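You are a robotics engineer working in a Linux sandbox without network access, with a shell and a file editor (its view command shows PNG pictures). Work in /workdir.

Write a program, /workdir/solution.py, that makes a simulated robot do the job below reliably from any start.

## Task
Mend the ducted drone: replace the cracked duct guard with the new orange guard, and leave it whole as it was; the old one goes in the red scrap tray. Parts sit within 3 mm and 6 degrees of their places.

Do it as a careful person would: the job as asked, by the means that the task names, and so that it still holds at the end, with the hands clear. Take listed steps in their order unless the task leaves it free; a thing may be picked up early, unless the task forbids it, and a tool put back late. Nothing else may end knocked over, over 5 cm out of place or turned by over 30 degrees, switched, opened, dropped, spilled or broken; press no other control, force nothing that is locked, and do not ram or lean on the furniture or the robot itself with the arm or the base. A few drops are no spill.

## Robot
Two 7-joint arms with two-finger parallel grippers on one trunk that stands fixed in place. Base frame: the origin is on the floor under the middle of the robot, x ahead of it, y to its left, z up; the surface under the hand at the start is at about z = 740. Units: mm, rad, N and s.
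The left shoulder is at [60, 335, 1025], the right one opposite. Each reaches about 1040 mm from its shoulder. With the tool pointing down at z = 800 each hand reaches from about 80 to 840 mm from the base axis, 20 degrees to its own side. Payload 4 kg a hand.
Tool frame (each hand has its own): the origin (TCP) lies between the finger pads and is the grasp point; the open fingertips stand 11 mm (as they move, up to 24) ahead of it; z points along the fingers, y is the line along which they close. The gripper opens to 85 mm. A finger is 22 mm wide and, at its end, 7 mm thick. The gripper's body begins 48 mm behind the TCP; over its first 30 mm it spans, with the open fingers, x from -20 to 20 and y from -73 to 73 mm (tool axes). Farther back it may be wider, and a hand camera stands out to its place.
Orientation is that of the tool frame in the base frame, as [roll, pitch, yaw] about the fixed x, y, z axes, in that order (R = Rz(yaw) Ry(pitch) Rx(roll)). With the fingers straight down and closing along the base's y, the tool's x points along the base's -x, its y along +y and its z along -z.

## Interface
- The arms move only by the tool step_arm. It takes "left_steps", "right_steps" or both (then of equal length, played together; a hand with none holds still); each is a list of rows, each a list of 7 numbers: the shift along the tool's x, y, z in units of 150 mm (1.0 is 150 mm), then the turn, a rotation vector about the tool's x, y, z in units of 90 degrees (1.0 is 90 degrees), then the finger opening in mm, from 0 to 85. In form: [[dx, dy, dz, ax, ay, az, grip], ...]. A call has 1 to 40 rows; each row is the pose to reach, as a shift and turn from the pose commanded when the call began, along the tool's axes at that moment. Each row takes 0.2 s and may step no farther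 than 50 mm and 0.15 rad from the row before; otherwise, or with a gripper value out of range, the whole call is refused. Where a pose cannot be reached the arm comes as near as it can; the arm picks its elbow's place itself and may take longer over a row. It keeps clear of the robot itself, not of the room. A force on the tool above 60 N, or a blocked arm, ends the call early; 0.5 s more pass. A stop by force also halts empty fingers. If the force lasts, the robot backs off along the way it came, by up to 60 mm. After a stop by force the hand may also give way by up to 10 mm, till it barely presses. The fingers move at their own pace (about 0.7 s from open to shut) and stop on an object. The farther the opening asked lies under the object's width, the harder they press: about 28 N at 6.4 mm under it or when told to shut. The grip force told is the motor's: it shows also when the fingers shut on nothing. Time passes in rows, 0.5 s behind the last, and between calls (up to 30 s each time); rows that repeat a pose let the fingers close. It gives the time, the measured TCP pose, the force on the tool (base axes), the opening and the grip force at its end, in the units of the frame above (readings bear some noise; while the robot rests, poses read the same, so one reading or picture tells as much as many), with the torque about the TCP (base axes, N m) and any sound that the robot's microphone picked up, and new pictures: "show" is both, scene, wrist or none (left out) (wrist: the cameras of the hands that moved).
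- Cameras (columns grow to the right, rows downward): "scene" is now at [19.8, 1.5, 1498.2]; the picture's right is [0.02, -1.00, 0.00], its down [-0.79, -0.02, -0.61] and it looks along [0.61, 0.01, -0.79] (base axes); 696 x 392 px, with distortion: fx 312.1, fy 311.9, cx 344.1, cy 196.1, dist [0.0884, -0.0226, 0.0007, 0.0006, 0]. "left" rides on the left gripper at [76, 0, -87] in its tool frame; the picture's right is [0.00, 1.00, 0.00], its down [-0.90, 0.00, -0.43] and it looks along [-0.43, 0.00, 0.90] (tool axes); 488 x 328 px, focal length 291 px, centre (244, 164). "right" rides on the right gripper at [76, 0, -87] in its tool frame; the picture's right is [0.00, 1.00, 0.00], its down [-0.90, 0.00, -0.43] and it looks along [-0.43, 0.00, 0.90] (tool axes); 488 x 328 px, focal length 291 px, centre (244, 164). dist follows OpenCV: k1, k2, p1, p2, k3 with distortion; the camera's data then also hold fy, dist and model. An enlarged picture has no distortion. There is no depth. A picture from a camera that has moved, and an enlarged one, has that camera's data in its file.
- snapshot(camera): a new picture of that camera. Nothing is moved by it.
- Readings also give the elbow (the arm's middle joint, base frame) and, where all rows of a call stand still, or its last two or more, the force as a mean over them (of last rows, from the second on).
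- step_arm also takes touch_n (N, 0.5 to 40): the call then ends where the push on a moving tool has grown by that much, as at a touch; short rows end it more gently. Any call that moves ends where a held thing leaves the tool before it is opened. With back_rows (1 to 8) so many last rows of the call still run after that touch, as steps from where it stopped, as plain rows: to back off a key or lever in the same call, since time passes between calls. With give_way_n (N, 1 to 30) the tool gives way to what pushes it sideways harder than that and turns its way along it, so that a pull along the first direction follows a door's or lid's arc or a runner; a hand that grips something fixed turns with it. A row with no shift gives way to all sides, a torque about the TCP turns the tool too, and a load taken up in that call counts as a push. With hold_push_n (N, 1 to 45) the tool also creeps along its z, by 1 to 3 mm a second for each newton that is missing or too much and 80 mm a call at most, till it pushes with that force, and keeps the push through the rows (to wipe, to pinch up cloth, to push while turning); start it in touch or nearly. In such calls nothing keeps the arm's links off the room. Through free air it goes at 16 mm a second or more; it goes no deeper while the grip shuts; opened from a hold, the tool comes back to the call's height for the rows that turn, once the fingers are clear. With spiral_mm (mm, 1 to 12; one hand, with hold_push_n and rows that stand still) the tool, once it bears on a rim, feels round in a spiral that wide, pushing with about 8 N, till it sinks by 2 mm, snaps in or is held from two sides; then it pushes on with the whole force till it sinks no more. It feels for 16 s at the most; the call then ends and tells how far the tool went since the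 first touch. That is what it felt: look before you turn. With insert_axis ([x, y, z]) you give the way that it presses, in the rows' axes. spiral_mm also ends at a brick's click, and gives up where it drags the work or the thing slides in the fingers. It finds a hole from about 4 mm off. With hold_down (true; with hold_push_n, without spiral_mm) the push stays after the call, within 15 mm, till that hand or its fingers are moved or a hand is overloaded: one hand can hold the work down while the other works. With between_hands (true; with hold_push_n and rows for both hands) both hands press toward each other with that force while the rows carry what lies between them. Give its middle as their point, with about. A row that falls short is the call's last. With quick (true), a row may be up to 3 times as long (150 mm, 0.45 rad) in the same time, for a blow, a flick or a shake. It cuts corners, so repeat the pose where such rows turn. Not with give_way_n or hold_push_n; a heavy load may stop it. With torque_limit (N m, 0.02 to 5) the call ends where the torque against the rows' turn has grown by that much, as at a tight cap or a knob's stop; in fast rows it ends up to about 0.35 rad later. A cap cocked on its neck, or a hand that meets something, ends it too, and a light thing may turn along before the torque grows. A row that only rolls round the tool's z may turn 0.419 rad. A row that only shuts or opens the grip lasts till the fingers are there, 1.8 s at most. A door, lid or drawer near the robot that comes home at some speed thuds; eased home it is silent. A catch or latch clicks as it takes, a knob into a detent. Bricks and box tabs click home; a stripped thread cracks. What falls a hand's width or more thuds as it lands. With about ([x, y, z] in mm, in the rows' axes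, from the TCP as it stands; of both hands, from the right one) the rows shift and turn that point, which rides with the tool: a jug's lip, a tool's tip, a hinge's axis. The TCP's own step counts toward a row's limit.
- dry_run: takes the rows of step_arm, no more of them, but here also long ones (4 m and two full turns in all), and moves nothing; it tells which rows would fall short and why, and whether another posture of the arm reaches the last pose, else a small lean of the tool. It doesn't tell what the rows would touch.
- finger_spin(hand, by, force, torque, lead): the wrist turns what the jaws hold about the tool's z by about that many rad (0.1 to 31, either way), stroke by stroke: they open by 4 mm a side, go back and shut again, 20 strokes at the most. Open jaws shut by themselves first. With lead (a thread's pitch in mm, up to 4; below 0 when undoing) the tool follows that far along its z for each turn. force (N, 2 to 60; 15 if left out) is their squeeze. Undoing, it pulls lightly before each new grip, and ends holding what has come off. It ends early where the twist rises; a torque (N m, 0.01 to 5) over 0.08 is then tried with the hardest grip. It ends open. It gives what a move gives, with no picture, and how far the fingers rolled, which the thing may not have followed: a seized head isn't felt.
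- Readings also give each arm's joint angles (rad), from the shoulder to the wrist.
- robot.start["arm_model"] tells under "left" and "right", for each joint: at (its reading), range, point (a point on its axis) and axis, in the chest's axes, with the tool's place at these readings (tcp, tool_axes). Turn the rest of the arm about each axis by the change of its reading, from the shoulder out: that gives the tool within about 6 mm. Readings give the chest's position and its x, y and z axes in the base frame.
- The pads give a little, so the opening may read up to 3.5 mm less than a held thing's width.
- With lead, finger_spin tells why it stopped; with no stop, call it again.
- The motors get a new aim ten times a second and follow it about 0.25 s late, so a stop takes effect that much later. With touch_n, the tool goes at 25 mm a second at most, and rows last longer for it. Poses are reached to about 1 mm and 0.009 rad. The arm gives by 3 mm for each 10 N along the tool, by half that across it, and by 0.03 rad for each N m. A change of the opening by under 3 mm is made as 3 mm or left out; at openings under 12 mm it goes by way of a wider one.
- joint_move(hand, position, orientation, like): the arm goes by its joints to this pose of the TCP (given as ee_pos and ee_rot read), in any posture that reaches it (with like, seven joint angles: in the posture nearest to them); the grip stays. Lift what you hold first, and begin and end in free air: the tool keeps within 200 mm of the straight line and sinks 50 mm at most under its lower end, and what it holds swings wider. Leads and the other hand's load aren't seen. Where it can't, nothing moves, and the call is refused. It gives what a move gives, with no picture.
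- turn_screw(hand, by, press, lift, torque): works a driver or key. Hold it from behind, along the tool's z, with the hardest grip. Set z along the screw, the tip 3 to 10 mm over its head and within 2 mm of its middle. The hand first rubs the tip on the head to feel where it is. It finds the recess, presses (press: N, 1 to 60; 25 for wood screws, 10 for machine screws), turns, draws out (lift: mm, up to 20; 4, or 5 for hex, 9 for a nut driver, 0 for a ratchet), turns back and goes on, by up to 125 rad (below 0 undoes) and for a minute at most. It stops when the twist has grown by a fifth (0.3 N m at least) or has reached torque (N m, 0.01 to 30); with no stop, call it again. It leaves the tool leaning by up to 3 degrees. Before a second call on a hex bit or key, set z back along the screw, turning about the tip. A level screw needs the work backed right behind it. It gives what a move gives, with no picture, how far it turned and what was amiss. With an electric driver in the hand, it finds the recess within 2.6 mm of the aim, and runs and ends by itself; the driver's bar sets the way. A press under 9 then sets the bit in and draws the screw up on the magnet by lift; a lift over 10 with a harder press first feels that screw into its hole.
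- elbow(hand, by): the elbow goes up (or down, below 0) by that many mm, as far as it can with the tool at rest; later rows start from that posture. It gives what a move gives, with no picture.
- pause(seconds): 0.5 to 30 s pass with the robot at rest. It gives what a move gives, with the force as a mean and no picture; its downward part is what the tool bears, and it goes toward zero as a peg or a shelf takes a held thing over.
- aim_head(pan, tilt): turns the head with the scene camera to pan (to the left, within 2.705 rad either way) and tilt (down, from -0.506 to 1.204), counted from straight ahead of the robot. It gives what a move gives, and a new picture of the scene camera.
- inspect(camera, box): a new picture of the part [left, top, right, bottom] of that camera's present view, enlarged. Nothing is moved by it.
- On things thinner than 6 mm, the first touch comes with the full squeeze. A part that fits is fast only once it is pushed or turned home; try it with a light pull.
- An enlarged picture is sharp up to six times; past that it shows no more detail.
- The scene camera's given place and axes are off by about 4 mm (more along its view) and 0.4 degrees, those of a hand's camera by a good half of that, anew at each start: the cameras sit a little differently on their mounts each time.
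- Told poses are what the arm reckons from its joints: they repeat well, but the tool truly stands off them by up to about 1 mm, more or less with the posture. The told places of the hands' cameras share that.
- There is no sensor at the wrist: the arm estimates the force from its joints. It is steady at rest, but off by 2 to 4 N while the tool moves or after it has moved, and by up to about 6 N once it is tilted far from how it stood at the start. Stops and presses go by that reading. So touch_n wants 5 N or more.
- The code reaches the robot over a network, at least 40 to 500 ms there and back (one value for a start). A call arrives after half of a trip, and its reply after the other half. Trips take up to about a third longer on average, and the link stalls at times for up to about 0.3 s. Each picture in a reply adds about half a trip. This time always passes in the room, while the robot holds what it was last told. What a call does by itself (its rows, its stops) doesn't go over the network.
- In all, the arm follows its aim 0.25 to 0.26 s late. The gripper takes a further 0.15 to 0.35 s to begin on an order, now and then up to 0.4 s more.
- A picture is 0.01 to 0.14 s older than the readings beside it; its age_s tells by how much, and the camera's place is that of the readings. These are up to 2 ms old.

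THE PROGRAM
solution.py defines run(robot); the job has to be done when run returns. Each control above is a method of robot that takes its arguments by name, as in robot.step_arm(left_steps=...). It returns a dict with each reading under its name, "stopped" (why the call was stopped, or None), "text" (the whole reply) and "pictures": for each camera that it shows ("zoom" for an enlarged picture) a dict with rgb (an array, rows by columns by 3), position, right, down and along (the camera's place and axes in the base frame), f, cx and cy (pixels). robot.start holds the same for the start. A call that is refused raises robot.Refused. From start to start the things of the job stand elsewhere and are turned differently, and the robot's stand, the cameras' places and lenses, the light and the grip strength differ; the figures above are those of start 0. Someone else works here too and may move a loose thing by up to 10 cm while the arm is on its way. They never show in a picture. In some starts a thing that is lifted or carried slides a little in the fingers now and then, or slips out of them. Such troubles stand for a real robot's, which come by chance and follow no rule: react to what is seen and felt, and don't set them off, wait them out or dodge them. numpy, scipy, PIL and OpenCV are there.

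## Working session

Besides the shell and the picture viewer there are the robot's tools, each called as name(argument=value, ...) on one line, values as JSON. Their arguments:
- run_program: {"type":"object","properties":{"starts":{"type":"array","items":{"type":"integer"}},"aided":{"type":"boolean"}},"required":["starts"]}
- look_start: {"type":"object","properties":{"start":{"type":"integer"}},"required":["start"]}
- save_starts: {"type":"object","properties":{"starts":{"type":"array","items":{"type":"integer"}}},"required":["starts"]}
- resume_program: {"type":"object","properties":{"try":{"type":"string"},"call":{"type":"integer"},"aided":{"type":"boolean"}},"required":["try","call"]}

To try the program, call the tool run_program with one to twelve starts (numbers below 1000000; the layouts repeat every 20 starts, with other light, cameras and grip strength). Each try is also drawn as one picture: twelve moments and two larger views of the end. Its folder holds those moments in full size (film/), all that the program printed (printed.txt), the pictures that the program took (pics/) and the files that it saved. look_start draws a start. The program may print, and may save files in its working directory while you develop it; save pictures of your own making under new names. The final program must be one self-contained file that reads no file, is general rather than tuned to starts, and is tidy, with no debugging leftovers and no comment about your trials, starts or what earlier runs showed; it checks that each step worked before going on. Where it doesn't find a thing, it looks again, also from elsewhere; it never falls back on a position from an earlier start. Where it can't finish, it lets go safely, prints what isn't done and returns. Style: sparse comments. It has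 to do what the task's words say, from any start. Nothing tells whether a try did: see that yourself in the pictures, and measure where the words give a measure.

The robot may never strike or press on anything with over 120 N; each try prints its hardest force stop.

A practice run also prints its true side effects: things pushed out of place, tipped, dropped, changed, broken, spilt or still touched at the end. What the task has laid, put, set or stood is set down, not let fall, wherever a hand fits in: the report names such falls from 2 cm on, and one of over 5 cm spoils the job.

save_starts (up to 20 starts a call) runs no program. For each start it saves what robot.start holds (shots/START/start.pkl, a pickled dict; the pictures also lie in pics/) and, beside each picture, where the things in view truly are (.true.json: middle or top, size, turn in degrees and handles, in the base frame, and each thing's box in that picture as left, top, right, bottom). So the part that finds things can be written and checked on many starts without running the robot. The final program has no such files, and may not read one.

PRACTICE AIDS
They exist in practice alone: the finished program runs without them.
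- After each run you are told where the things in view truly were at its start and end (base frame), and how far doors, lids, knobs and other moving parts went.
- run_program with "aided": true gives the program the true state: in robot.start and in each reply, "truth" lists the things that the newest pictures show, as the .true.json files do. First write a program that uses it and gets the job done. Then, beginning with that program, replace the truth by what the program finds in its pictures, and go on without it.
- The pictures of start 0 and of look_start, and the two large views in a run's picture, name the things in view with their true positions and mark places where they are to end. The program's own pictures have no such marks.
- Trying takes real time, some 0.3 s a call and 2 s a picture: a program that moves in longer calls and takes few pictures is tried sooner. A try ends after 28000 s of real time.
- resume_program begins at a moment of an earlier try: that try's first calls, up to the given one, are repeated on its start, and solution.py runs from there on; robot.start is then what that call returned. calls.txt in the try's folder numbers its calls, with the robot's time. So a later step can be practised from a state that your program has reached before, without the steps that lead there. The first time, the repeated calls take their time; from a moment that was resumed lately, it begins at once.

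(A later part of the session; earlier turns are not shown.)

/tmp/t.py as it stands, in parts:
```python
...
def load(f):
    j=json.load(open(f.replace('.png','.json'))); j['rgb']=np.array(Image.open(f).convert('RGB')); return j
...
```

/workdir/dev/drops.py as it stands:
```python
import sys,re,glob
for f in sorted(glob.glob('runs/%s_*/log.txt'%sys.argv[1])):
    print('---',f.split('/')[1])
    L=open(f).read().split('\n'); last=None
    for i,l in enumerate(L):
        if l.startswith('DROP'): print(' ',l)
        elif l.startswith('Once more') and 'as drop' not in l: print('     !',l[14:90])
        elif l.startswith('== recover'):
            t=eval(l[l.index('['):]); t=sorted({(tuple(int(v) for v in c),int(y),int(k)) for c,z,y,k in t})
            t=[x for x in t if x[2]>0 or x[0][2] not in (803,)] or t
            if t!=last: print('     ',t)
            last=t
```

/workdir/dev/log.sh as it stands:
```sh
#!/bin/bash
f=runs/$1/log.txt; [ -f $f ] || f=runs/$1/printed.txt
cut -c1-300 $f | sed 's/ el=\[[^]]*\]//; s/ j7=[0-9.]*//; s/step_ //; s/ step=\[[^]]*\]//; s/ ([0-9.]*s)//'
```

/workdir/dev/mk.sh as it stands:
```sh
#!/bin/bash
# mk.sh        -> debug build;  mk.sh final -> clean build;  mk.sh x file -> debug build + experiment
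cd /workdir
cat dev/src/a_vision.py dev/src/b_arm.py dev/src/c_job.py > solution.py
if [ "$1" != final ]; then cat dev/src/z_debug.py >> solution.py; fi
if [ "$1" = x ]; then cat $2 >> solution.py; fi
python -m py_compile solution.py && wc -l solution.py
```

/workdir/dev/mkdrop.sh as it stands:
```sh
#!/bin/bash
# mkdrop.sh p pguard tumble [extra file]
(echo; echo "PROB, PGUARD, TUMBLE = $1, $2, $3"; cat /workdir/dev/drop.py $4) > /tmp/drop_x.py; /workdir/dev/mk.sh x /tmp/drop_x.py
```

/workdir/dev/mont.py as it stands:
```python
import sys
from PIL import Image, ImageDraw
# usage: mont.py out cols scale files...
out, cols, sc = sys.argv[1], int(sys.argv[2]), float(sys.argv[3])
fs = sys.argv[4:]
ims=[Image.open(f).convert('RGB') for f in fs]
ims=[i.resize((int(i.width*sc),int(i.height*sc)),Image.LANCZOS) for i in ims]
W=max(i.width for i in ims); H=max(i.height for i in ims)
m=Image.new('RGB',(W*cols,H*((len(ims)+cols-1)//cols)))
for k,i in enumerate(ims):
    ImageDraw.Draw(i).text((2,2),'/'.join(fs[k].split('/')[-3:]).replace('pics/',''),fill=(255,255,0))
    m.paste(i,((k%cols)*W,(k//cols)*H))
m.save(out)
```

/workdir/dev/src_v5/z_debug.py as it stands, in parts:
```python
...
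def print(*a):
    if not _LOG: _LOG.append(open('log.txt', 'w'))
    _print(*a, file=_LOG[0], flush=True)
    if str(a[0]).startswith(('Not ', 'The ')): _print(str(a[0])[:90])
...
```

View /workdir/runs/021_start18/film.png

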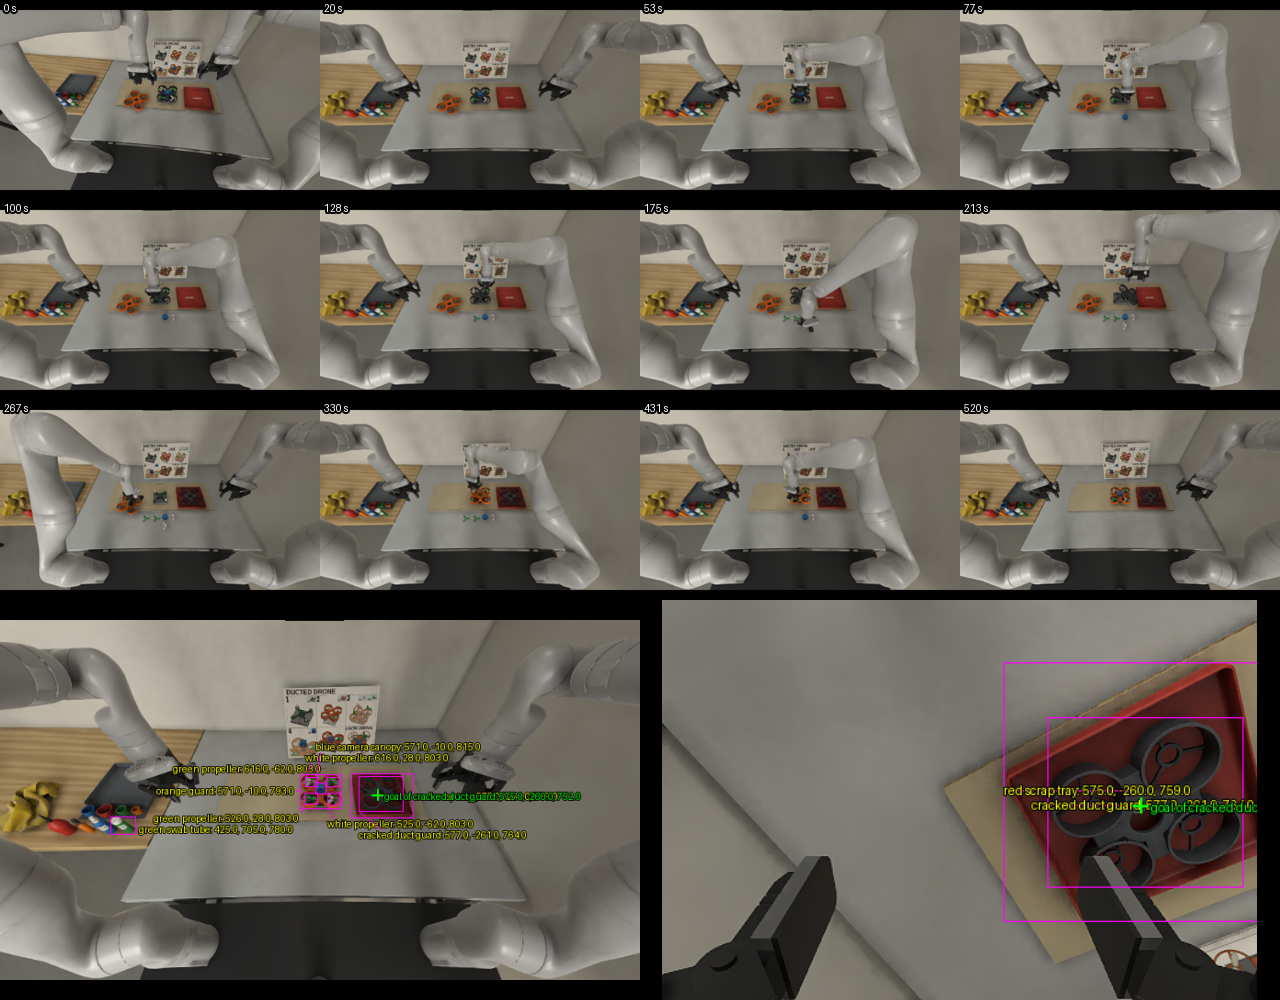

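```bash
cd /workdir && dev/mkdrop.sh 0.25 0 1 && ls runs/021_start18/pics | head -5
```

```text
1466 solution.py
000_left.json
000_left.png
000_right.json
000_right.png
000_scene.json
```

run_program(starts=[40,42,43,45], aided=true)

```text
start 40: the program ran to its end; ended at 393 s after 244 calls; force stops 0; side effects: none; picture: runs/022_start40/film.png
truly, at the start (base frame, mm): orange guard middle [664.0, 227.0, 760.0], turned -121.0 degrees; green propeller middle [615.0, -62.0, 803.0], turned -90.0 degrees; white propeller middle [615.0, 28.0, 803.0], turned -90.0 degrees; green propeller middle [525.0, 28.0, 803.0], turned -90.0 degrees; white propeller middle [525.0, -62.0, 803.0], turned -90.0 degrees; blue camera canopy middle [570.0, -10.0, 815.0], turned -90.0 degrees; cracked duct guard middle [570.0, -10.0, 793.0], turned -90.0 degrees; red scrap tray top [575.0, -260.0, 752.0], turned -90.0 degrees; red scrap tray middle [575.0, -260.0, 759.0], turned -90.0 degrees; ducted drone middle [570.0, -10.0, 778.0], turned -90.0 degrees; beige repair board middle [605.0, -10.0, 744.0], turned -90.0 degrees
truly, at the end (base frame, mm): orange guard middle [571.0, -9.0, 793.0], turned -180.0 degrees; green propeller middle [615.0, -61.0, 803.0], turned -90.0 degrees; white propeller middle [615.0, 29.0, 803.0], turned -90.0 degrees; green propeller middle [406.0, 25.0, 748.0], turned 155.0 degrees; white propeller middle [383.0, -114.0, 748.0], turned -91.0 degrees; blue camera canopy middle [382.0, -38.0, 754.0], turned -93.0 degrees; cracked duct guard middle [577.0, -260.0, 764.0], turned -90.0 degrees; ducted drone middle [570.0, -10.0, 778.0], turned -90.0 degrees; beige repair board middle [605.0, -10.0, 744.0], turned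 -90.0 degrees; red scrap tray middle [575.0, -260.0, 759.0], turned -90.0 degrees; green swab tube middle [425.0, 705.0, 780.0], turned -90.0 degrees; blue spray bottle middle [425.0, 770.0, 787.0], turned -90.0 degrees
Not done, as the green propeller could not be brought to its place. Still to do: put the c
The right hand is not clear, as the right arm was stopped: stopped in row 2 (right hand):

start 42: the program ran to its end; ended at 172 s after 109 calls; force stops 0; side effects: none; picture: runs/022_start42/film.png
truly, at the start (base frame, mm): orange guard middle [590.0, 238.0, 760.0], turned 159.0 degrees; green propeller middle [715.0, -112.0, 803.0], turned -90.0 degrees; white propeller middle [715.0, -22.0, 803.0], turned -90.0 degrees; green propeller middle [625.0, -22.0, 803.0], turned -90.0 degrees; white propeller middle [625.0, -112.0, 803.0], turned -90.0 degrees; blue camera canopy middle [670.0, -60.0, 815.0], turned -90.0 degrees; cracked duct guard middle [670.0, -60.0, 793.0], turned -90.0 degrees; red scrap tray top [675.0, -310.0, 752.0], turned -90.0 degrees; ducted drone middle [670.0, -60.0, 778.0], turned -90.0 degrees; beige repair board middle [705.0, -60.0, 744.0], turned -90.0 degrees; red scrap tray middle [675.0, -310.0, 759.0], turned -90.0 degrees
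truly, at the end (base frame, mm): orange guard middle [590.0, 238.0, 760.0], turned 159.0 degrees; green propeller middle [482.0, -34.0, 746.0], turned 150.0 degrees; white propeller middle [715.0, -22.0, 803.0], turned -90.0 degrees; green propeller middle [490.0, -4.0, 748.0], turned -64.0 degrees; white propeller middle [487.0, -163.0, 748.0], turned -90.0 degrees; blue camera canopy middle [487.0, -86.0, 754.0], turned -90.0 degrees; cracked duct guard middle [670.0, -60.0, 793.0], turned -90.0 degrees; red scrap tray top [675.0, -310.0, 752.0], turned -90.0 degrees; green swab tube middle [525.0, 655.0, 780.0], turned -90.0 degrees; red scrap tray middle [675.0, -310.0, 759.0], turned -90.0 degrees; blue spray bottle middle [525.0, 720.0, 787.0], turned -90.0 degrees
Not done, as the green propeller could not be brought to its place. Still to do: put the c

start 43: the program ran to its end; ended at 680 s after 266 calls; force stops 0; side effects: none; picture: runs/022_start43/film.png
truly, at the start (base frame, mm): orange guard middle [465.0, 342.0, 760.0], turned -153.0 degrees; green propeller middle [615.0, 38.0, 803.0], turned -90.0 degrees; white propeller middle [615.0, 128.0, 803.0], turned -90.0 degrees; green propeller middle [525.0, 128.0, 803.0], turned -90.0 degrees; white propeller middle [525.0, 38.0, 803.0], turned -90.0 degrees; blue camera canopy middle [570.0, 90.0, 815.0], turned -90.0 degrees; cracked duct guard middle [570.0, 90.0, 793.0], turned -90.0 degrees; red scrap tray top [575.0, -160.0, 752.0], turned -90.0 degrees; red scrap tray middle [575.0, -160.0, 759.0], turned -90.0 degrees; ducted drone middle [570.0, 90.0, 778.0], turned -90.0 degrees; beige repair board middle [605.0, 90.0, 744.0], turned -90.0 degrees
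truly, at the end (base frame, mm): orange guard middle [571.0, 91.0, 793.0], turned 180.0 degrees; green propeller middle [376.0, -38.0, 748.0], turned -89.0 degrees; white propeller middle [356.0, 56.0, 747.0], turned 14.0 degrees; green propeller middle [360.0, 191.0, 748.0], turned 151.0 degrees; white propeller middle [379.0, 38.0, 748.0], turned -34.0 degrees; blue camera canopy middle [376.0, 118.0, 754.0], turned -89.0 degrees; cracked duct guard middle [578.0, -160.0, 764.0], turned -90.0 degrees; red scrap tray top [575.0, -160.0, 752.0], turned -90.0 degrees; red scrap tray middle [575.0, -160.0, 759.0], turned -90.0 degrees; ducted drone middle [570.0, 91.0, 778.0], turned -90.0 degrees; beige repair board middle [605.0, 90.0, 744.0], turned -90.0 degrees
Not done, as the white propeller could not be brought to its place. Still to do: put the c

start 45: the program ran to its end; ended at 89 s after 64 calls; force stops 0; side effects: none; picture: runs/022_start45/film.png
truly, at the start (base frame, mm): orange guard middle [591.0, 230.0, 760.0], turned -49.0 degrees; green propeller middle [715.0, -62.0, 803.0], turned -90.0 degrees; white propeller middle [715.0, 28.0, 803.0], turned -90.0 degrees; green propeller middle [625.0, 28.0, 803.0], turned -90.0 degrees; white propeller middle [625.0, -62.0, 803.0], turned -90.0 degrees; blue camera canopy middle [670.0, -10.0, 815.0], turned -90.0 degrees; cracked duct guard middle [670.0, -10.0, 793.0], turned -90.0 degrees; red scrap tray top [675.0, -260.0, 752.0], turned -90.0 degrees; red scrap tray middle [675.0, -260.0, 759.0], turned -90.0 degrees; ducted drone middle [670.0, -10.0, 778.0], turned -90.0 degrees; beige repair board middle [705.0, -10.0, 744.0], turned -90.0 degrees
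truly, at the end (base frame, mm): orange guard middle [591.0, 230.0, 760.0], turned -49.0 degrees; green propeller middle [715.0, -61.0, 803.0], turned -90.0 degrees; white propeller middle [715.0, 29.0, 803.0], turned -90.0 degrees; green propeller middle [625.0, 29.0, 803.0], turned -90.0 degrees; white propeller middle [625.0, -61.0, 803.0], turned -90.0 degrees; blue camera canopy middle [426.0, -36.0, 761.0], turned 35.0 degrees; cracked duct guard middle [670.0, -10.0, 793.0], turned -90.0 degrees; red scrap tray top [675.0, -260.0, 752.0], turned -90.0 degrees; red scrap tray middle [675.0, -260.0, 759.0], turned -90.0 degrees; green swab tube middle [525.0, 705.0, 780.0], turned -90.0 degrees
Not done, as the canopy could not be brought to its place. Still to do: put the cracked gu
```

```bash
cd /workdir && python dev/drops.py 022; for s in 40 42; do echo "=== $s"; dev/log.sh 022_start$s | awk '/^DROP/{n++} n>0' | head -40 | cut -c1-260; done
```

```text
--- 022_start40
     ! the right arm was stopped: stopped in row 12 (right hand): the arm was block
      [((383, 27, 748), -90, 0), ((401, 11, 834), -128, 66)]
     ! the right arm was stopped: stopped in row 3 (right hand): the arm was blocke
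      [((406, 25, 748), 155, 0)]
     ! the right arm was stopped: stopped in row 5 (right hand): the arm was blocke
     ! the right arm was stopped: stopped in row 3 (right hand): the arm was blocke
     ! the right arm was stopped: stopped in row 3 (right hand): the arm was blocke
     ! the right arm was stopped: stopped in row 3 (right hand): the arm was blocke
     ! the right arm was stopped: stopped in row 3 (right hand): the arm was blocke
     ! the right arm was stopped: stopped in row 3 (right hand): the arm was blocke
--- 022_start42
     ! the right arm was stopped: stopped in row 4 (right hand): the arm was blocke
      [((482, -34, 746), 150, 142), ((490, -4, 748), -64, 0)]
     ! the right arm was stopped: stopped in row 4 (right hand): the arm was blocke
     ! the right arm was stopped: stopped in row 6 (right hand): the arm was blocke
     ! the right arm was stopped: stopped in row 6 (right hand): the arm was blocke
     ! the right arm was stopped: stopped in row 7 (right hand): the arm was blocke
     ! the right arm was stopped: stopped in row 7 (right hand): the arm was blocke
     ! the right arm was stopped: stopped in row 7 (right hand): the arm was blocke
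--- 022_start43
  DROP green propeller f=0.67 [-165.0, -31.0, 61.0]
      [((440, 65, 750), 151, 21)]
  DROP white propeller f=0.82 [-165.0, -30.0, 58.0]
      [((357, 66, 753), 8, 137), ((375, 38, 748), -85, 0)]
     ! the fingers did not shut on the white propeller
      [((351, 64, 760), 5, 134), ((379, 38, 748), -34, 0)]
     ! the white propeller does not lie as it seemed to
      [((356, 56, 747), 14, 153), ((379, 38, 748), -34, 0)]
     ! the left arm does not reach far enough
     ! the left arm does not reach far enough
     ! the left arm does not reach far enough
     ! the left arm does not reach far enough
--- 022_start45
  DROP canopy f=0.65 [-165.0, 31.0, 59.0]
      [((426, -36, 761), 35, 90)]
     ! the right arm was stopped: stopped in row 5 (right hand): the arm was blocke
     ! the right arm was stopped: stopped in row 4 (right hand): the arm was blocke
     ! the right arm was stopped: stopped in row 4 (right hand): the arm was blocke
     ! the right arm was stopped: stopped in row 7 (right hand): the arm was blocke
     ! the right arm was stopped: stopped in row 4 (right hand): the arm was blocke
     ! the right arm was stopped: stopped in row 4 (right hand): the arm was blocke
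=== 40
=== 42
```

```bash
cd /workdir && grep -n -B6 -A6 "was blocked" runs/022_start45/log.txt | head -50 | cut -c1-330; grep -n -B3 -A3 "was blocked" runs/022_start42/log.txt | head -20 | cut -c1-330; python dev/mont.py /tmp/t.png 2 1.0 $(ls runs/022_start45/film/* | tail -2) $(ls runs/022_start42/film/* | tail -2); ls runs/022_start45/film
```

```text
51-#37 t=61.2 step_ r rows=4 p=[504.1, -46.6, 864.5] F=[-0.8, -1.7, -1.3] op=14.7 gf=0.0 el=[383.0, -574.0, 1141.0] j7=2.658 
52-DROP canopy f=0.65 [-165.0, 31.0, 59.0]
53-!! Trouble in park : drop canopy
54-Once more, as drop canopy
55-== recover canopy [([426.0, -36.0, 761.0], [731.0, 791.0], 35.0, 90), ([426.0, -36.0, 761.0], [731.0, 791.0], 35.0, 90)]
56-#40 t=63.7 step_ r rows=5 p=[504.1, -46.6, 864.5] F=[-0.9, -1.7, -1.3] op=26.9 gf=0.1 el=[383.0, -574.0, 1141.0] j7=2.658 
57:#41 t=65.3 step_ r rows=7 p=[494.7, -55.2, 871.8] F=[-1.2, -2.0, -0.9] op=26.9 gf=0.0 el=[376.0, -579.0, 1147.0] j7=2.642 stopped in row 5 (right hand): the arm was blocked; the commanded pose is now the measured one
58:Once more, as the right arm was stopped: stopped in row 5 (right hand): the arm was blocked; the commanded pose is now the measured one
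59-== recover canopy [([426.0, -36.0, 761.0], [731.0, 791.0], 35.0, 90), ([426.0, -36.0, 761.0], [731.0, 791.0], 35.0, 90)]
60-#44 t=67.5 step_ r rows=5 p=[494.4, -54.1, 872.0] F=[-2.1, -2.3, -0.7] op=38.9 gf=0.0 el=[376.0, -579.0, 1148.0] j7=2.644 
61:#45 t=68.8 step_ r rows=7 p=[487.0, -55.1, 875.1] F=[-0.2, -1.8, -1.8] op=38.9 gf=0.0 el=[376.0, -579.0, 1148.0] j7=2.628 stopped in row 4 (right hand): the arm was blocked (upper arm on something outside); the commanded pose is now the measured one
62:Once more, as the right arm was stopped: stopped in row 4 (right hand): the arm was blocked (upper arm on something outside); the commanded pose is now the measured one
63-== recover canopy [([426.0, -36.0, 761.0], [731.0, 791.0], 35.0, 90), ([426.0, -36.0, 761.0], [731.0, 791.0], 35.0, 90)]
64-#48 t=71.0 step_ r rows=5 p=[485.7, -53.7, 875.4] F=[-1.1, -3.1, -1.3] op=50.8 gf=0.2 el=[376.0, -579.0, 1148.0] j7=2.628 
65:#49 t=73.1 step_ r rows=7 p=[477.3, -52.3, 878.5] F=[-2.4, -2.1, -0.4] op=50.8 gf=0.1 el=[378.0, -568.0, 1163.0] j7=2.712 stopped in row 4 (right hand): the arm was blocked (upper arm on something outside); the commanded pose is now the measured one
66:Once more, as the right arm was stopped: stopped in row 4 (right hand): the arm was blocked (upper arm on something outside); the commanded pose is now the measured one
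67-== recover canopy [([426.0, -36.0, 761.0], [731.0, 791.0], 35.0, 90), ([426.0, -36.0, 761.0], [731.0, 791.0], 35.0, 90)]
68-#52 t=75.4 step_ r rows=5 p=[477.4, -52.4, 878.7] F=[-2.4, -2.2, -0.4] op=62.8 gf=0.1 el=[378.0, -569.0, 1163.0] j7=2.712 
69:#53 t=77.3 step_ r rows=7 p=[471.9, -74.4, 890.2] F=[-1.3, -0.8, -1.6] op=62.8 gf=0.1 el=[365.0, -578.0, 1175.0] j7=2.681 stopped in row 7 (right hand): the arm was blocked (upper arm on something outside); the commanded pose is now the measured one
70:Once more, as the right arm was stopped: stopped in row 7 (right hand): the arm was blocked (upper arm on something outside); the commanded pose is now the measured one
71-== recover canopy [([426.0, -36.0, 761.0], [731.0, 791.0], 35.0, 90), ([426.0, -36.0, 761.0], [731.0, 791.0], 35.0, 90)]
72-#56 t=79.6 step_ r rows=5 p=[471.7, -73.3, 890.2] F=[-1.4, -1.5, -0.7] op=74.8 gf=0.2 el=[365.0, -578.0, 1175.0] j7=2.683 
73:#57 t=80.8 step_ r rows=7 p=[465.0, -74.7, 893.4] F=[-0.8, -3.0, 0.3] op=74.8 gf=0.1 el=[365.0, -578.0, 1176.0] j7=2.67 stopped in row 4 (right hand): the arm was blocked (upper arm on something outside); the commanded pose is now the measured one
74:Once more, as the right arm was stopped: stopped in row 4 (right hand): the arm was blocked (upper arm on something outside); the commanded pose is now the measured one
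75-== recover canopy [([426.0, -36.0, 761.0], [731.0, 791.0], 35.0, 90), ([426.0, -36.0, 761.0], [731.0, 791.0], 35.0, 90)]
76-#60 t=83.1 step_ r rows=5 p=[464.1, -73.1, 893.8] F=[-0.6, -2.9, 0.2] op=84.9 gf=0.0 el=[365.0, -578.0, 1176.0] j7=2.672 
77:#61 t=84.4 step_ r rows=7 p=[458.8, -75.5, 896.6] F=[-0.3, -4.5, -0.4] op=84.9 gf=0.0 el=[364.0, -578.0, 1176.0] j7=2.658 stopped in row 4 (right hand): the arm was blocked; the commanded pose is now the measured one
78:Once more, as the right arm was stopped: stopped in row 4 (right hand): the arm was blocked; the commanded pose is now the measured one
79-Not done, as the canopy could not be brought to its place. Still to do: put the cracked guard in the scrap tray; put the orange guard on; put the canopy on.
80-#62 t=85.2 joint l rows=0 p=[400.4, 379.9, 999.8] F=[-1.5, 1.1, -3.0] op=50.4 gf=0.0 el=[116.0, 355.0, 1441.0] j7=2.73 
81-#63 t=86.0 step_ r rows=1 p=[460.0, -77.7, 929.7] F=[-1.4, -3.9, -2.5] op=84.9 gf=0.0 el=[351.0, -576.0, 1203.0] j7=2.606 
82-#64 t=89.3 joint r rows=0 p=[400.0, -379.9, 1000.2] F=[-1.0, -0.8, -0.9] op=84.9 gf=0.0 el=[115.0, -355.0, 1441.0] j7=2.724 
105-#79 t=130.7 step_ r rows=11 p=[504.9, -61.3, 850.2] F=[-0.5, -0.3, -0.2] op=12.0 gf=32.7 el=[321.0, -239.0, 1342.0] j7=2.382 
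106-#80 t=133.9 step_ r rows=13 p=[504.7, -60.2, 850.6] F=[0.0, 0.3, 0.0] op=12.0 gf=33.3 el=[364.0, -621.0, 1030.0] j7=2.683 
107-#81 t=136.2 step_ r rows=4 p=[504.8, -60.2, 850.3] F=[0.2, 0.1, 0.1] op=60.4 gf=0.1 el=[364.0, -621.0, 1031.0] j7=2.683 
108:#82 t=137.4 step_ r rows=5 p=[494.5, -76.8, 857.6] F=[1.0, 0.3, -1.4] op=60.4 gf=0.0 el=[353.0, -632.0, 1035.0] j7=2.67 stopped in row 4 (right hand): the arm was blocked (upper arm on something outside); the commanded pose is now the measured one
109:!! Trouble in park : the right arm was stopped: stopped in row 4 (right hand): the arm was blocked (upper arm on something outside); the commanded pose is now the measured one
110:Once more, as the right arm was stopped: stopped in row 4 (right hand): the arm was blocked (upper arm on something outside); the commanded pose is now the measured one
111-== recover green propeller [([482.0, -34.0, 746.0], [717.0, 775.0], 150.0, 142), ([490.0, -4.0, 748.0], [740.0, 756.0], -64.0, 0), ([482.0, -34.0, 746.0], [717.0, 775.0], 150.0, 142), ([490.0, -4.0, 748.0], [740.0, 756.0], -64.0, 0)]
112-#85 t=139.7 step_ r rows=5 p=[493.7, -75.0, 857.8] F=[1.1, 0.3, -1.1] op=72.5 gf=0.1 el=[353.0, -632.0, 1035.0] j7=2.669 
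113:#86 t=141.9 step_ r rows=7 p=[486.0, -63.5, 860.0] F=[1.8, -0.2, -0.8] op=72.5 gf=0.1 el=[361.0, -624.0, 1033.0] j7=2.655 stopped in row 4 (right hand): the arm was blocked (upper arm on something outside); the commanded pose is now the measured one
114:Once more, as the right arm was stopped: stopped in row 4 (right hand): the arm was blocked (upper arm on something outside); the commanded pose is now the measured one
115-== recover green propeller [([482.0, -34.0, 746.0], [717.0, 775.0], 150.0, 142), ([490.0, -4.0, 748.0], [740.0, 756.0], -64.0, 0), ([482.0, -34.0, 746.0], [717.0, 775.0], 150.0, 142), ([490.0, -4.0, 748.0], [740.0, 756.0], -64.0, 0)]
116-#89 t=144.5 step_ r rows=5 p=[485.9, -63.5, 860.0] F=[2.0, -0.4, -0.8] op=84.5 gf=0.0 el=[361.0, -624.0, 1033.0] j7=2.655 
117:#90 t=147.1 step_ r rows=7 p=[477.5, -64.7, 865.7] F=[1.1, 1.1, -0.2] op=84.5 gf=0.0 el=[360.0, -625.0, 1035.0] j7=2.639 stopped in row 6 (right hand): the arm was blocked (upper arm on something outside); the commanded pose is now the measured one
118:Once more, as the right arm was stopped: stopped in row 6 (right hand): the arm was blocked (upper arm on something outside); the commanded pose is now the measured one
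119-== recover green propeller [([482.0, -34.0, 746.0], [717.0, 775.0], 150.0, 142), ([490.0, -4.0, 748.0], [740.0, 756.0], -64.0, 0), ([482.0, -34.0, 746.0], [717.0, 775.0], 150.0, 142), ([490.0, -4.0, 748.0], [740.0, 756.0], -64.0, 0)]
120-#93 t=149.2 step_ r rows=5 p=[477.3, -64.8, 865.7] F=[1.0, 1.1, -0.1] op=84.5 gf=0.1 el=[360.0, -625.0, 1035.0] j7=2.641 
121:#94 t=151.7 step_ r rows=7 p=[468.9, -65.5, 872.3] F=[0.9, 0.4, -0.6] op=84.5 gf=0.1 el=[361.0, -624.0, 1037.0] j7=2.623 stopped in row 6 (right hand): the arm was blocked (upper arm on something outside); the commanded pose is now the measured one
122:Once more, as the right arm was stopped: stopped in row 6 (right hand): the arm was blocked (upper arm on something outside); the commanded pose is now the measured one
123-== recover green propeller [([482.0, -34.0, 746.0], [717.0, 775.0], 150.0, 142), ([490.0, -4.0, 748.0], [740.0, 756.0], -64.0, 0), ([482.0, -34.0, 746.0], [717.0, 775.0], 150.0, 142), ([490.0, -4.0, 748.0], [740.0, 756.0], -64.0, 0)]
124-#97 t=153.8 step_ r rows=5 p=[468.9, -65.6, 872.3] F=[0.6, 0.5, -0.5] op=84.5 gf=0.1 el=[360.0, -625.0, 1037.0] j7=2.623 
00_0s.png
01_11s.png
02_18s.png
03_32s.png
04_38s.png
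05_52s.png
06_57s.png
07_65s.png
08_69s.png
09_77s.png
10_81s.png
11_89s.png
```

```bash
cd /workdir && dev/log.sh 022_start43 | awk '/^DROP white/{n++} n>0' | grep -v "^   m" | cut -c1-220 | head -60; dev/log.sh 022_start43 | awk '/^DROP white/{n++} n>0' | grep "^   m" | cut -c1-170 | head -32
```

```text
DROP white propeller f=0.82 [-165.0, -30.0, 58.0]
!! Trouble in fit : drop white propeller
Once more, as drop white propeller
== recover white propeller [([357.0, 66.0, 753.0], [730.0, 777.0], 8.0, 137), ([375.0, 38.0, 748.0], [740.0, 756.0], -85.0, 0), ([357.0, 66.0, 753.0], [730.0, 777.0], 8.0, 137), ([375.0, 38.0, 748.0], [740.0, 756.0], -85
#168 t=329.3 l rows=5 p=[405.0, 128.0, 864.9] F=[1.2, -1.7, 0.5] op=11.9 gf=0.0 
#169 t=331.3 l rows=7 p=[404.9, 175.3, 882.6] F=[1.6, -2.2, -1.1] op=11.9 gf=0.1 
== search white propeller
== peer white propeller 
#170 t=334.1 l rows=11 p=[376.0, 67.9, 988.9] F=[0.1, -0.6, -1.0] op=85.0 gf=0.1 
#172 t=354.3 l rows=6 p=[344.7, 26.0, 910.0] F=[-0.5, 0.7, 0.5] op=85.0 gf=0.0 
#174 t=355.6 l rows=3 p=[345.6, 106.4, 910.4] F=[-0.3, -2.5, 0.0] op=85.3 gf=0.1 
== pick_fallen left white propeller
   grip edge [364.02, 66.41, 785.65, 10.72, 5.79] part [346.8, 64.51, 754.08, 123.2, 137.25]
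#176 t=375.1 l rows=4 p=[368.1, 65.7, 862.6] F=[0.3, 0.7, 1.3] op=26.3 gf=0.0 
#177 t=377.1 l rows=7 p=[368.4, 65.0, 830.0] F=[0.7, -0.7, 2.1] op=26.3 gf=0.0 
#179 t=378.9 l rows=1 p=[366.7, 65.0, 821.6] F=[0.6, 0.3, 1.8] op=26.3 gf=0.0 
#180 t=381.3 l rows=9 p=[363.5, 65.7, 786.3] F=[1.0, 0.4, 0.7] op=26.3 gf=0.1 
#181 t=382.1 l rows=1 p=[363.8, 65.7, 786.5] F=[1.1, 0.3, 0.6] op=26.3 gf=0.0 
#182 t=384.5 l rows=6 p=[364.1, 67.0, 788.4] F=[1.4, 3.4, 3.9] op=2.5 gf=30.4 
!! Trouble in pick_fallen : the fingers did not shut on the white propeller
Once more, as the fingers did not shut on the white propeller
== recover white propeller [([351.0, 64.0, 760.0], [730.0, 790.0], 5.0, 134), ([379.0, 38.0, 748.0], [740.0, 756.0], -34.0, 0), ([351.0, 64.0, 760.0], [730.0, 790.0], 5.0, 134), ([379.0, 38.0, 748.0], [740.0, 756.0], -34
#185 t=387.4 l rows=5 p=[364.2, 67.4, 788.8] F=[1.3, 0.7, 0.2] op=14.8 gf=0.0 
#186 t=389.3 l rows=7 p=[368.8, 64.8, 836.7] F=[0.3, -0.8, -1.9] op=14.8 gf=0.1 
== search white propeller
== peer white propeller 
#187 t=391.1 l rows=6 p=[323.5, 65.1, 988.2] F=[0.4, -0.7, -1.3] op=85.3 gf=0.1 
#189 t=410.8 l rows=6 p=[430.2, -88.2, 909.4] F=[-1.4, 0.3, 0.3] op=85.3 gf=0.0 
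#191 t=412.0 l rows=2 p=[429.1, -8.2, 908.8] F=[-0.9, -0.1, -0.7] op=85.3 gf=0.1 
== pick_fallen left white propeller
   grip main [448.14, -66.25, 847.06, -25.56, 42.34] part [422.99, -69.26, 824.73, 102.12, 64.16]
#193 t=431.1 l rows=9 p=[478.3, -60.4, 916.1] F=[0.8, 0.8, -0.3] op=25.9 gf=0.0 
#194 t=433.3 l rows=8 p=[477.6, -60.4, 880.0] F=[1.4, -0.7, 2.3] op=25.9 gf=0.1 
!! Trouble in pick_fallen : the white propeller does not lie as it seemed to
Once more, as the white propeller does not lie as it seemed to
== recover white propeller [([356.0, 56.0, 747.0], [724.0, 771.0], 14.0, 153), ([379.0, 38.0, 748.0], [740.0, 756.0], -34.0, 0), ([356.0, 56.0, 747.0], [724.0, 771.0], 14.0, 153), ([379.0, 38.0, 748.0], [740.0, 756.0], -
#198 t=436.5 l rows=5 p=[477.7, -60.6, 880.5] F=[1.9, -0.3, 1.1] op=38.2 gf=0.1 
#199 t=438.0 l rows=7 p=[488.5, -58.0, 893.2] F=[0.5, -0.8, -1.3] op=38.2 gf=0.0  left hand out of reach, approached as far as the arm can: row 3 (row 3: joint 6 at its end (1 is at the shoulder); short by 5.0 mm and 0.0
== search white propeller
== peer white propeller 
#200 t=439.1 l rows=1 p=[487.3, -57.0, 905.6] F=[1.5, -1.8, -1.4] op=38.2 gf=0.0 
#201 t=443.8 joint l rows=0 p=[400.3, 380.5, 1000.5] F=[0.8, -0.6, -0.7] op=38.2 gf=0.0 
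#202 t=446.0 r rows=8 p=[400.9, -68.5, 987.9] F=[-0.1, -0.7, 0.4] op=85.3 gf=0.0 
#204 t=466.0 r rows=6 p=[451.7, -171.1, 909.6] F=[-0.6, -0.2, 1.4] op=85.3 gf=0.0 
#206 t=467.1 r rows=2 p=[452.0, -91.1, 910.2] F=[0.9, -0.4, 1.0] op=85.3 gf=0.1 
== pick_fallen left white propeller
   grip main [460.74, -140.73, 833.06, -42.27, 50.26] part [433.56, -146.17, 813.77, 101.89, 68.03]
#208 t=485.6 r rows=1 p=[451.3, -91.8, 931.0] F=[0.1, 0.0, 0.4] op=85.3 gf=0.0 
#209 t=487.8 joint r rows=0 p=[399.4, -380.4, 1000.3] F=[-0.1, -1.2, 1.1] op=85.3 gf=0.0 
#210 t=492.1 l rows=14 p=[483.7, -94.2, 909.3] F=[1.3, 0.3, -0.2] op=25.9 gf=0.1  left hand out of reach, approached as far as the arm can: row 14 (row 14: joint 6 at its end (1 is at the shoulder); short by 38.0 mm and 
#211 t=492.9 l rows=2 p=[482.2, -93.0, 926.4] F=[2.1, -1.4, 1.2] op=25.9 gf=0.2  left hand out of reach, approached as far as the arm can: row 1 (row 1: joint 6 at its end (1 is at the shoulder); short by 10.0 mm and 0.0
#212 t=493.8 l rows=1 p=[482.2, -93.7, 926.6] F=[1.2, -1.1, 0.1] op=25.9 gf=0.0  left hand out of reach, approached as far as the arm can: row 1 (row 1: joint 6 at its end (1 is at the shoulder); short by 36.0 mm and 0.0
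!! Trouble in pick_fallen : the left arm does not reach far enough
Once more, as the left arm does not reach far enough
== recover white propeller [([356.0, 56.0, 747.0], [724.0, 771.0], 14.0, 153), ([379.0, 38.0, 748.0], [740.0, 756.0], -34.0, 0), ([356.0, 56.0, 747.0], [724.0, 771.0], 14.0, 153), ([379.0, 38.0, 748.0], [740.0, 756.0], -
#215 t=496.1 l rows=5 p=[482.1, -93.7, 926.7] F=[1.2, -1.1, 0.1] op=38.2 gf=0.0 
#216 t=497.0 l rows=7 p=[484.8, -91.7, 930.8] F=[-0.1, -1.3, -0.7] op=38.2 gf=0.1  left hand out of reach, approached as far as the arm can: row 2 (row 2: joint 6 at its end (1 is at the shoulder); short by 9.0 mm and 0.
== search white propeller
== peer white propeller 
#217 t=502.0 joint l rows=0 p=[399.8, 380.1, 1000.6] F=[0.8, -1.0, -0.7] op=38.2 gf=0.1 
   m76 @171 white propeller+0 q=0.68 [350.9, 65.76, 747.79, 8.04, 42.59] TRUE [357.0, 66.0] z=730.0 yaw=8.0 tilt=137
   m77 @171 white propeller+0 q=0.87 [346.52, 64.89, 754.2, 7.98, 136.62] TRUE [357.0, 66.0] z=730.0 yaw=8.0 tilt=137
   m78 @171 white propeller+0 q=0.34 [450.18, 43.83, 753.77, -83.63, 109.73] TRUE [375.0, 38.0] z=740.0 yaw=-85.0 tilt=0
   m79 @171 white propeller+0 q=0.28 [448.99, 144.33, 748.23, 86.0, 109.33] TRUE [357.0, 66.0] z=730.0 yaw=8.0 tilt=137
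   m80 @171 white propeller+0 q=0.88 [346.53, 64.89, 754.18, 7.97, 136.63] TRUE [357.0, 66.0] z=730.0 yaw=8.0 tilt=137
   m81 @171 white propeller+0 q=0.67 [350.85, 65.76, 748.08, 8.03, 42.67] TRUE [357.0, 66.0] z=730.0 yaw=8.0 tilt=137
   m82 @175 white propeller+0 q=0.38 [351.92, 66.15, 745.0, 10.48, 29.33] TRUE [357.0, 66.0] z=730.0 yaw=8.0 tilt=137
   m83 @175 white propeller+0 q=0.87 [346.79, 64.51, 754.08, 8.37, 137.22] TRUE [357.0, 66.0] z=730.0 yaw=8.0 tilt=137
   m84 @175 white propeller+0 q=0.87 [346.8, 64.51, 754.08, 123.2, 137.25] TRUE [357.0, 66.0] z=730.0 yaw=8.0 tilt=137
   m85 @175 white propeller+0 q=0.87 [346.79, 64.51, 754.08, -102.83, 137.22] TRUE [357.0, 66.0] z=730.0 yaw=8.0 tilt=137
   m86 @175 white propeller+0 q=0.87 [346.79, 64.51, 754.08, 8.37, 137.22] TRUE [357.0, 66.0] z=730.0 yaw=8.0 tilt=137
   m87 @175 white propeller+0 q=0.66 [350.77, 65.41, 749.69, 123.15, 42.82] TRUE [357.0, 66.0] z=730.0 yaw=8.0 tilt=137
   m88 @178 white propeller+0 q=0.91 [346.6, 64.09, 754.87, 123.25, 137.2] TRUE [357.0, 66.0] z=730.0 yaw=8.0 tilt=137
   m89 @188 white propeller+0 q=0.42 [373.55, -11.92, 858.4, -43.46, 60.87] TRUE [379.0, 38.0] z=740.0 yaw=-34.0 tilt=0
   m90 @188 white propeller+0 q=0.43 [409.41, 69.47, 812.87, -51.72, 122.58] TRUE [379.0, 38.0] z=740.0 yaw=-34.0 tilt=0
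   m91 @188 white propeller+0 q=0.43 [378.88, -20.23, 849.38, 101.25, 63.12] TRUE [379.0, 38.0] z=740.0 yaw=-34.0 tilt=0
   m92 @188 white propeller+0 q=0.41 [419.09, 102.63, 796.97, -11.14, 120.14] TRUE [379.0, 38.0] z=740.0 yaw=-34.0 tilt=0
   m93 @188 white propeller+0 q=0.41 [376.34, -16.88, 854.38, -113.98, 53.96] TRUE [379.0, 38.0] z=740.0 yaw=-34.0 tilt=0
   m94 @188 white propeller+0 q=0.36 [390.29, -24.68, 841.69, 98.65, 115.15] TRUE [379.0, 38.0] z=740.0 yaw=-34.0 tilt=0
   m95 @192 white propeller+0 q=0.30 [424.06, -68.97, 822.34, -54.99, 57.68] TRUE [379.0, 38.0] z=740.0 yaw=-34.0 tilt=0
   m96 @192 white propeller+0 q=0.30 [432.99, -68.87, 815.13, -50.43, 121.26] TRUE [379.0, 38.0] z=740.0 yaw=-34.0 tilt=0
   m97 @192 white propeller+0 q=0.48 [422.99, -69.26, 824.73, 102.12, 64.16] TRUE [379.0, 38.0] z=740.0 yaw=-34.0 tilt=0
   m98 @192 white propeller+0 q=0.36 [448.4, -69.6, 752.85, -52.04, 65.27] TRUE [379.0, 38.0] z=740.0 yaw=-34.0 tilt=0
   m99 @192 white propeller+0 q=0.37 [443.46, -67.66, 758.68, -118.29, 67.92] TRUE [379.0, 38.0] z=740.0 yaw=-34.0 tilt=0
   m100 @192 white propeller+0 q=0.34 [422.39, -69.98, 840.21, 100.02, 111.68] TRUE [379.0, 38.0] z=740.0 yaw=-34.0 tilt=0
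   m101 @195 white propeller+0 q=0.11 [432.56, -70.74, 823.31, 95.61, 80.8] TRUE [379.0, 38.0] z=740.0 yaw=-34.0 tilt=0
   m102 @203 white propeller+0 q=0.44 [431.97, -92.03, 805.03, -55.57, 58.44] TRUE [379.0, 38.0] z=740.0 yaw=-34.0 tilt=0
   m103 @203 white propeller+0 q=0.46 [423.88, -115.25, 840.51, -70.21, 116.02] TRUE [379.0, 38.0] z=740.0 yaw=-34.0 tilt=0
   m104 @203 white propeller+0 q=0.40 [445.26, -181.72, 755.57, 91.78, 68.54] TRUE [379.0, 38.0] z=740.0 yaw=-34.0 tilt=0
   m105 @203 white propeller+0 q=0.33 [439.59, -67.0, 768.03, -71.22, 73.16] TRUE [379.0, 38.0] z=740.0 yaw=-34.0 tilt=0
   m106 @203 white propeller+0 q=0.38 [411.64, -101.53, 833.67, -154.31, 67.32] TRUE [379.0, 38.0] z=740.0 yaw=-34.0 tilt=0
   m107 @203 white propeller+0 q=0.60 [417.01, -117.86, 841.61, -46.98, 64.5] TRUE [379.0, 38.0] z=740.0 yaw=-34.0 tilt=0
```

```bash
cd /workdir/runs/022_start43 && python ../../dev/mont.py /tmp/t.png 2 0.9 m080.jpg m088.jpg m089.jpg m091.jpg m097.jpg m107.jpg
```

```text
(no output)
```

View /tmp/t.png

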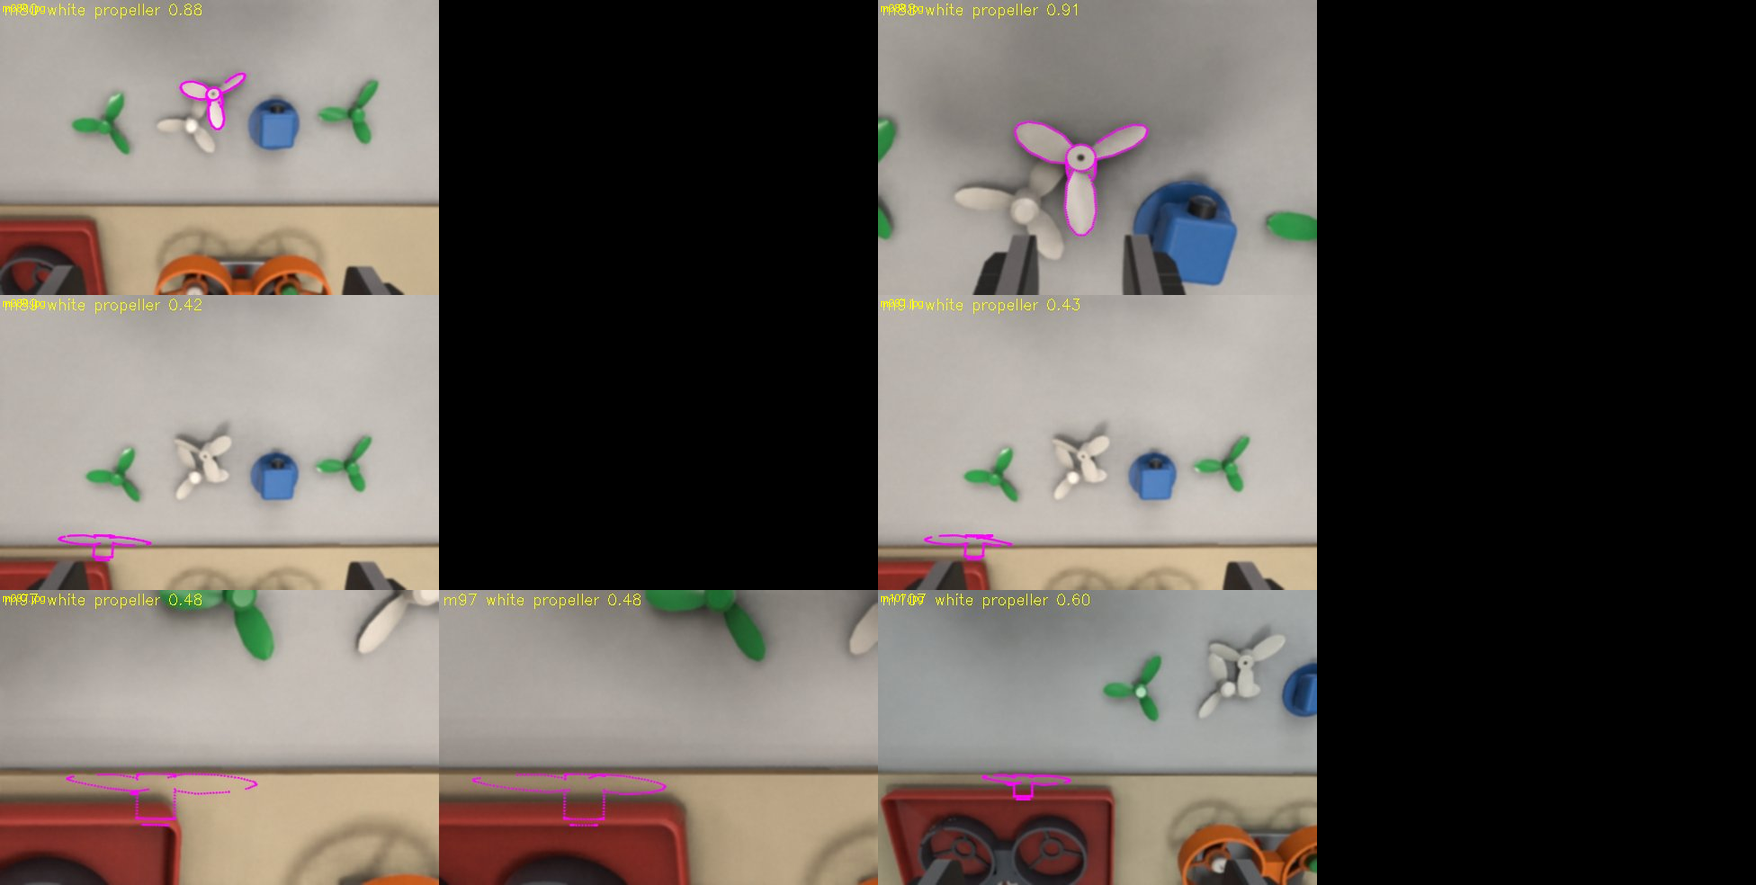

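```bash
cd /workdir && python - <<'E'
import pickle,numpy as np
s=pickle.load(open('shots/0/start.pkl','rb'))
for n in ('left','right'):
    m=s['arm_model'][n]
    print(n,{k:v for k,v in m.items() if k!='joints'})
    for j in m['joints']: print('  ',j)
E
grep -h "joint " runs/021_start18/log.txt | head -3 | cut -c1-200; cat dev/replay.py dev/ed.py
```

```text
left {'at': [0.04852, 0.32585, -0.56182, 1.5214, 0.1761, 1.3453, 2.51572], 'range': [[-3.05433, 3.05433], [-2.19911, 2.19911], [-3.05433, 3.05433], [0.03491, 2.53073], [-3.05433, 3.05433], [-2.04204, 2.04204], [-3.05433, 3.05433]], 'point': [[60.0, 330.0, -128.4], [60.3, 335.4, 0.0], [127.8, 338.5, 199.3], [191.6, 330.0, 399.7], [352.8, 205.7, 354.1], [436.4, 145.1, 330.4], [436.3, 145.0, 163.0]], 'axis': [[0.0, 0.0, -1.0], [0.0485, 0.9988, 0.0], [0.3198, -0.0155, 0.9474], [0.5451, 0.8209, -0.1705], [0.7899, -0.571, -0.2238], [0.5859, 0.8104, 0.0003], [0.0, 0.0004, -1.0]], 'slides': [False, False, False, False, False, False, False], 'tcp': [436.3, 145.1, 20.9], 'tool_axes': [[-1.0, 0.0, 0.0], [0.0, 1.0, 0.0004], [0.0, 0.0004, -1.0]]}
#1 t=2.2 joint l rows=0 p=[399.9, 380.8, 1000.0] F=[0.9, -0.9, 0.1] op=85.1 gf=0.1 el=[115.0, 355.0, 1441.0] j7=2.738 
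#4 t=9.0 joint r rows=0 p=[399.9, -380.2, 999.8] F=[1.2, 0.2, 0.8] op=85.1 gf=0.1 el=[116.0, -355.0, 1441.0] j7=2.733 
#129 t=261.0 joint r rows=0 p=[399.8, -379.9, 1000.1] F=[-0.3, -0.3, 1.5] op=38.4 gf=0.0 el=[114.0, -355.0, 1441.0] j7=2.723 
import pickle,glob,json,os,sys,time
exec(open('/workdir/dev/src/a_vision.py').read())
SH={'drone':frame_shape(),'scrap tray':TrayShape(),'cracked guard':guard_shape('grey'),'orange guard':guard_shape('orange'),'canopy':canopy_shape(),'green propeller':propeller_shape('green'),'white propeller':propeller_shape('white')}
class Run:
    def __init__(s,name):
        s.d='/workdir/runs/'+name; s.rec={r['n']:r for r in pickle.load(open(s.d+'/rec.pkl','rb'))}
        s.pics=[(f,json.load(open(f))) for f in sorted(glob.glob(s.d+'/pics/*_zoom.json'))]
        calls=[int(l.split()[0]) for l in open(s.d+'/calls.txt') if 'inspect' in l]
    def view(s,v):
        pic,mount=v
        c=[f for f,j in s.pics if np.allclose(j['position'],pic['position'],atol=.06) and abs(j['f']-pic['f'])<.06 and abs(j['cx']-pic['cx'])<.06 and abs(j['cy']-pic['cy'])<.06 and abs(j['age_s']-pic['age_s'])<1e-3]
        return View(dict(pic,rgb=cv2.imread(c[0][:-4]+'png')[:,:,::-1].copy()),mount)
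    def get(s,n):
        r=s.rec[n]
        return [s.view(v) for v in r['views']],[Body(k,SH[k],p) for k,p in r['bodies']],[Body(k,gripper_shape(o) if k=='fingers' else SH[k],p) for k,p,o in r['others']],r
def truth(r,name):
    return [(x['centre'],x['foot_top_z'][0],x['yaw'],x['tilt']) for x in r['truth'] if 'centre' in x and name.split()[-1] in x['name'] and name.split()[0] in x['name']]
def draw(M,text='',k=0):
    v=M.views[k]; im=np.clip(v.rgb,0,255).astype(np.uint8).copy()
    P,D=v.outline(M.placed(M.step),M.others,500)
    for u in v.project(P): cv2.circle(im,tuple(int(round(a*16)) for a in u),10,(255,0,255),-1,cv2.LINE_AA,4)
    cv2.putText(im,text,(4,16),0,.5,(255,255,0),1); return cv2.resize(im,(488,328))[:,:,::-1]
def sheet(ims,out,cols=4):
    ims=ims+[ims[0]*0]*(-len(ims)%cols)
    cv2.imwrite(out,np.vstack([np.hstack(ims[i:i+cols]) for i in range(0,len(ims),cols)]))
class F:
    def __init__(s,p): s.p='/workdir/dev/src/'+p; s.s=open(s.p).read()
    def sub(s,a,b,new):
        i=s.s.index(a); j=s.s.index(b,i) if b else len(s.s)
        s.s=s.s[:i]+new+s.s[j:]
    def rep(s,a,b):
        assert a in s.s, a
        s.s=s.s.replace(a,b)
    def __enter__(s): return s
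    def __exit__(s,t,*a):
        if t is None: open(s.p,'w').write(s.s)Traceback (most recent call last):
  File "<stdin>", line 6, in <module>
KeyError: 'joints'
```

```bash
cd /workdir && python - <<'E'
import pickle,numpy as np
s=pickle.load(open('shots/0/start.pkl','rb'))
print(s['arm_model']['right'])
E
```

```text
{'at': [-0.48642, 0.51732, -1.10794, 1.46433, 0.46356, 1.44094, 2.5138], 'range': [[-3.05433, 3.05433], [-2.19911, 2.19911], [-3.05433, 3.05433], [0.03491, 2.53073], [-3.05433, 3.05433], [-2.04204, 2.04204], [-3.05433, 3.05433]], 'point': [[60.0, -330.0, -128.4], [57.5, -334.8, 0.0], [146.5, -389.0, 182.9], [235.4, -432.8, 368.5], [399.8, -306.8, 344.8], [484.8, -245.0, 331.4], [485.2, -244.8, 163.9]], 'axis': [[0.0, 0.0, 1.0], [0.4674, 0.884, 0.0], [-0.4372, 0.2311, -0.8692], [-0.4788, 0.7583, 0.4425], [-0.8035, -0.5816, 0.1272], [-0.5865, 0.81, -0.0012], [-0.0026, -0.0004, 1.0]], 'slides': [False, False, False, False, False, False, False], 'tcp': [485.5, -244.7, 21.9], 'tool_axes': [[-1.0, 0.0011, -0.0026], [0.0011, 1.0, 0.0004], [0.0026, 0.0004, -1.0]]}
```

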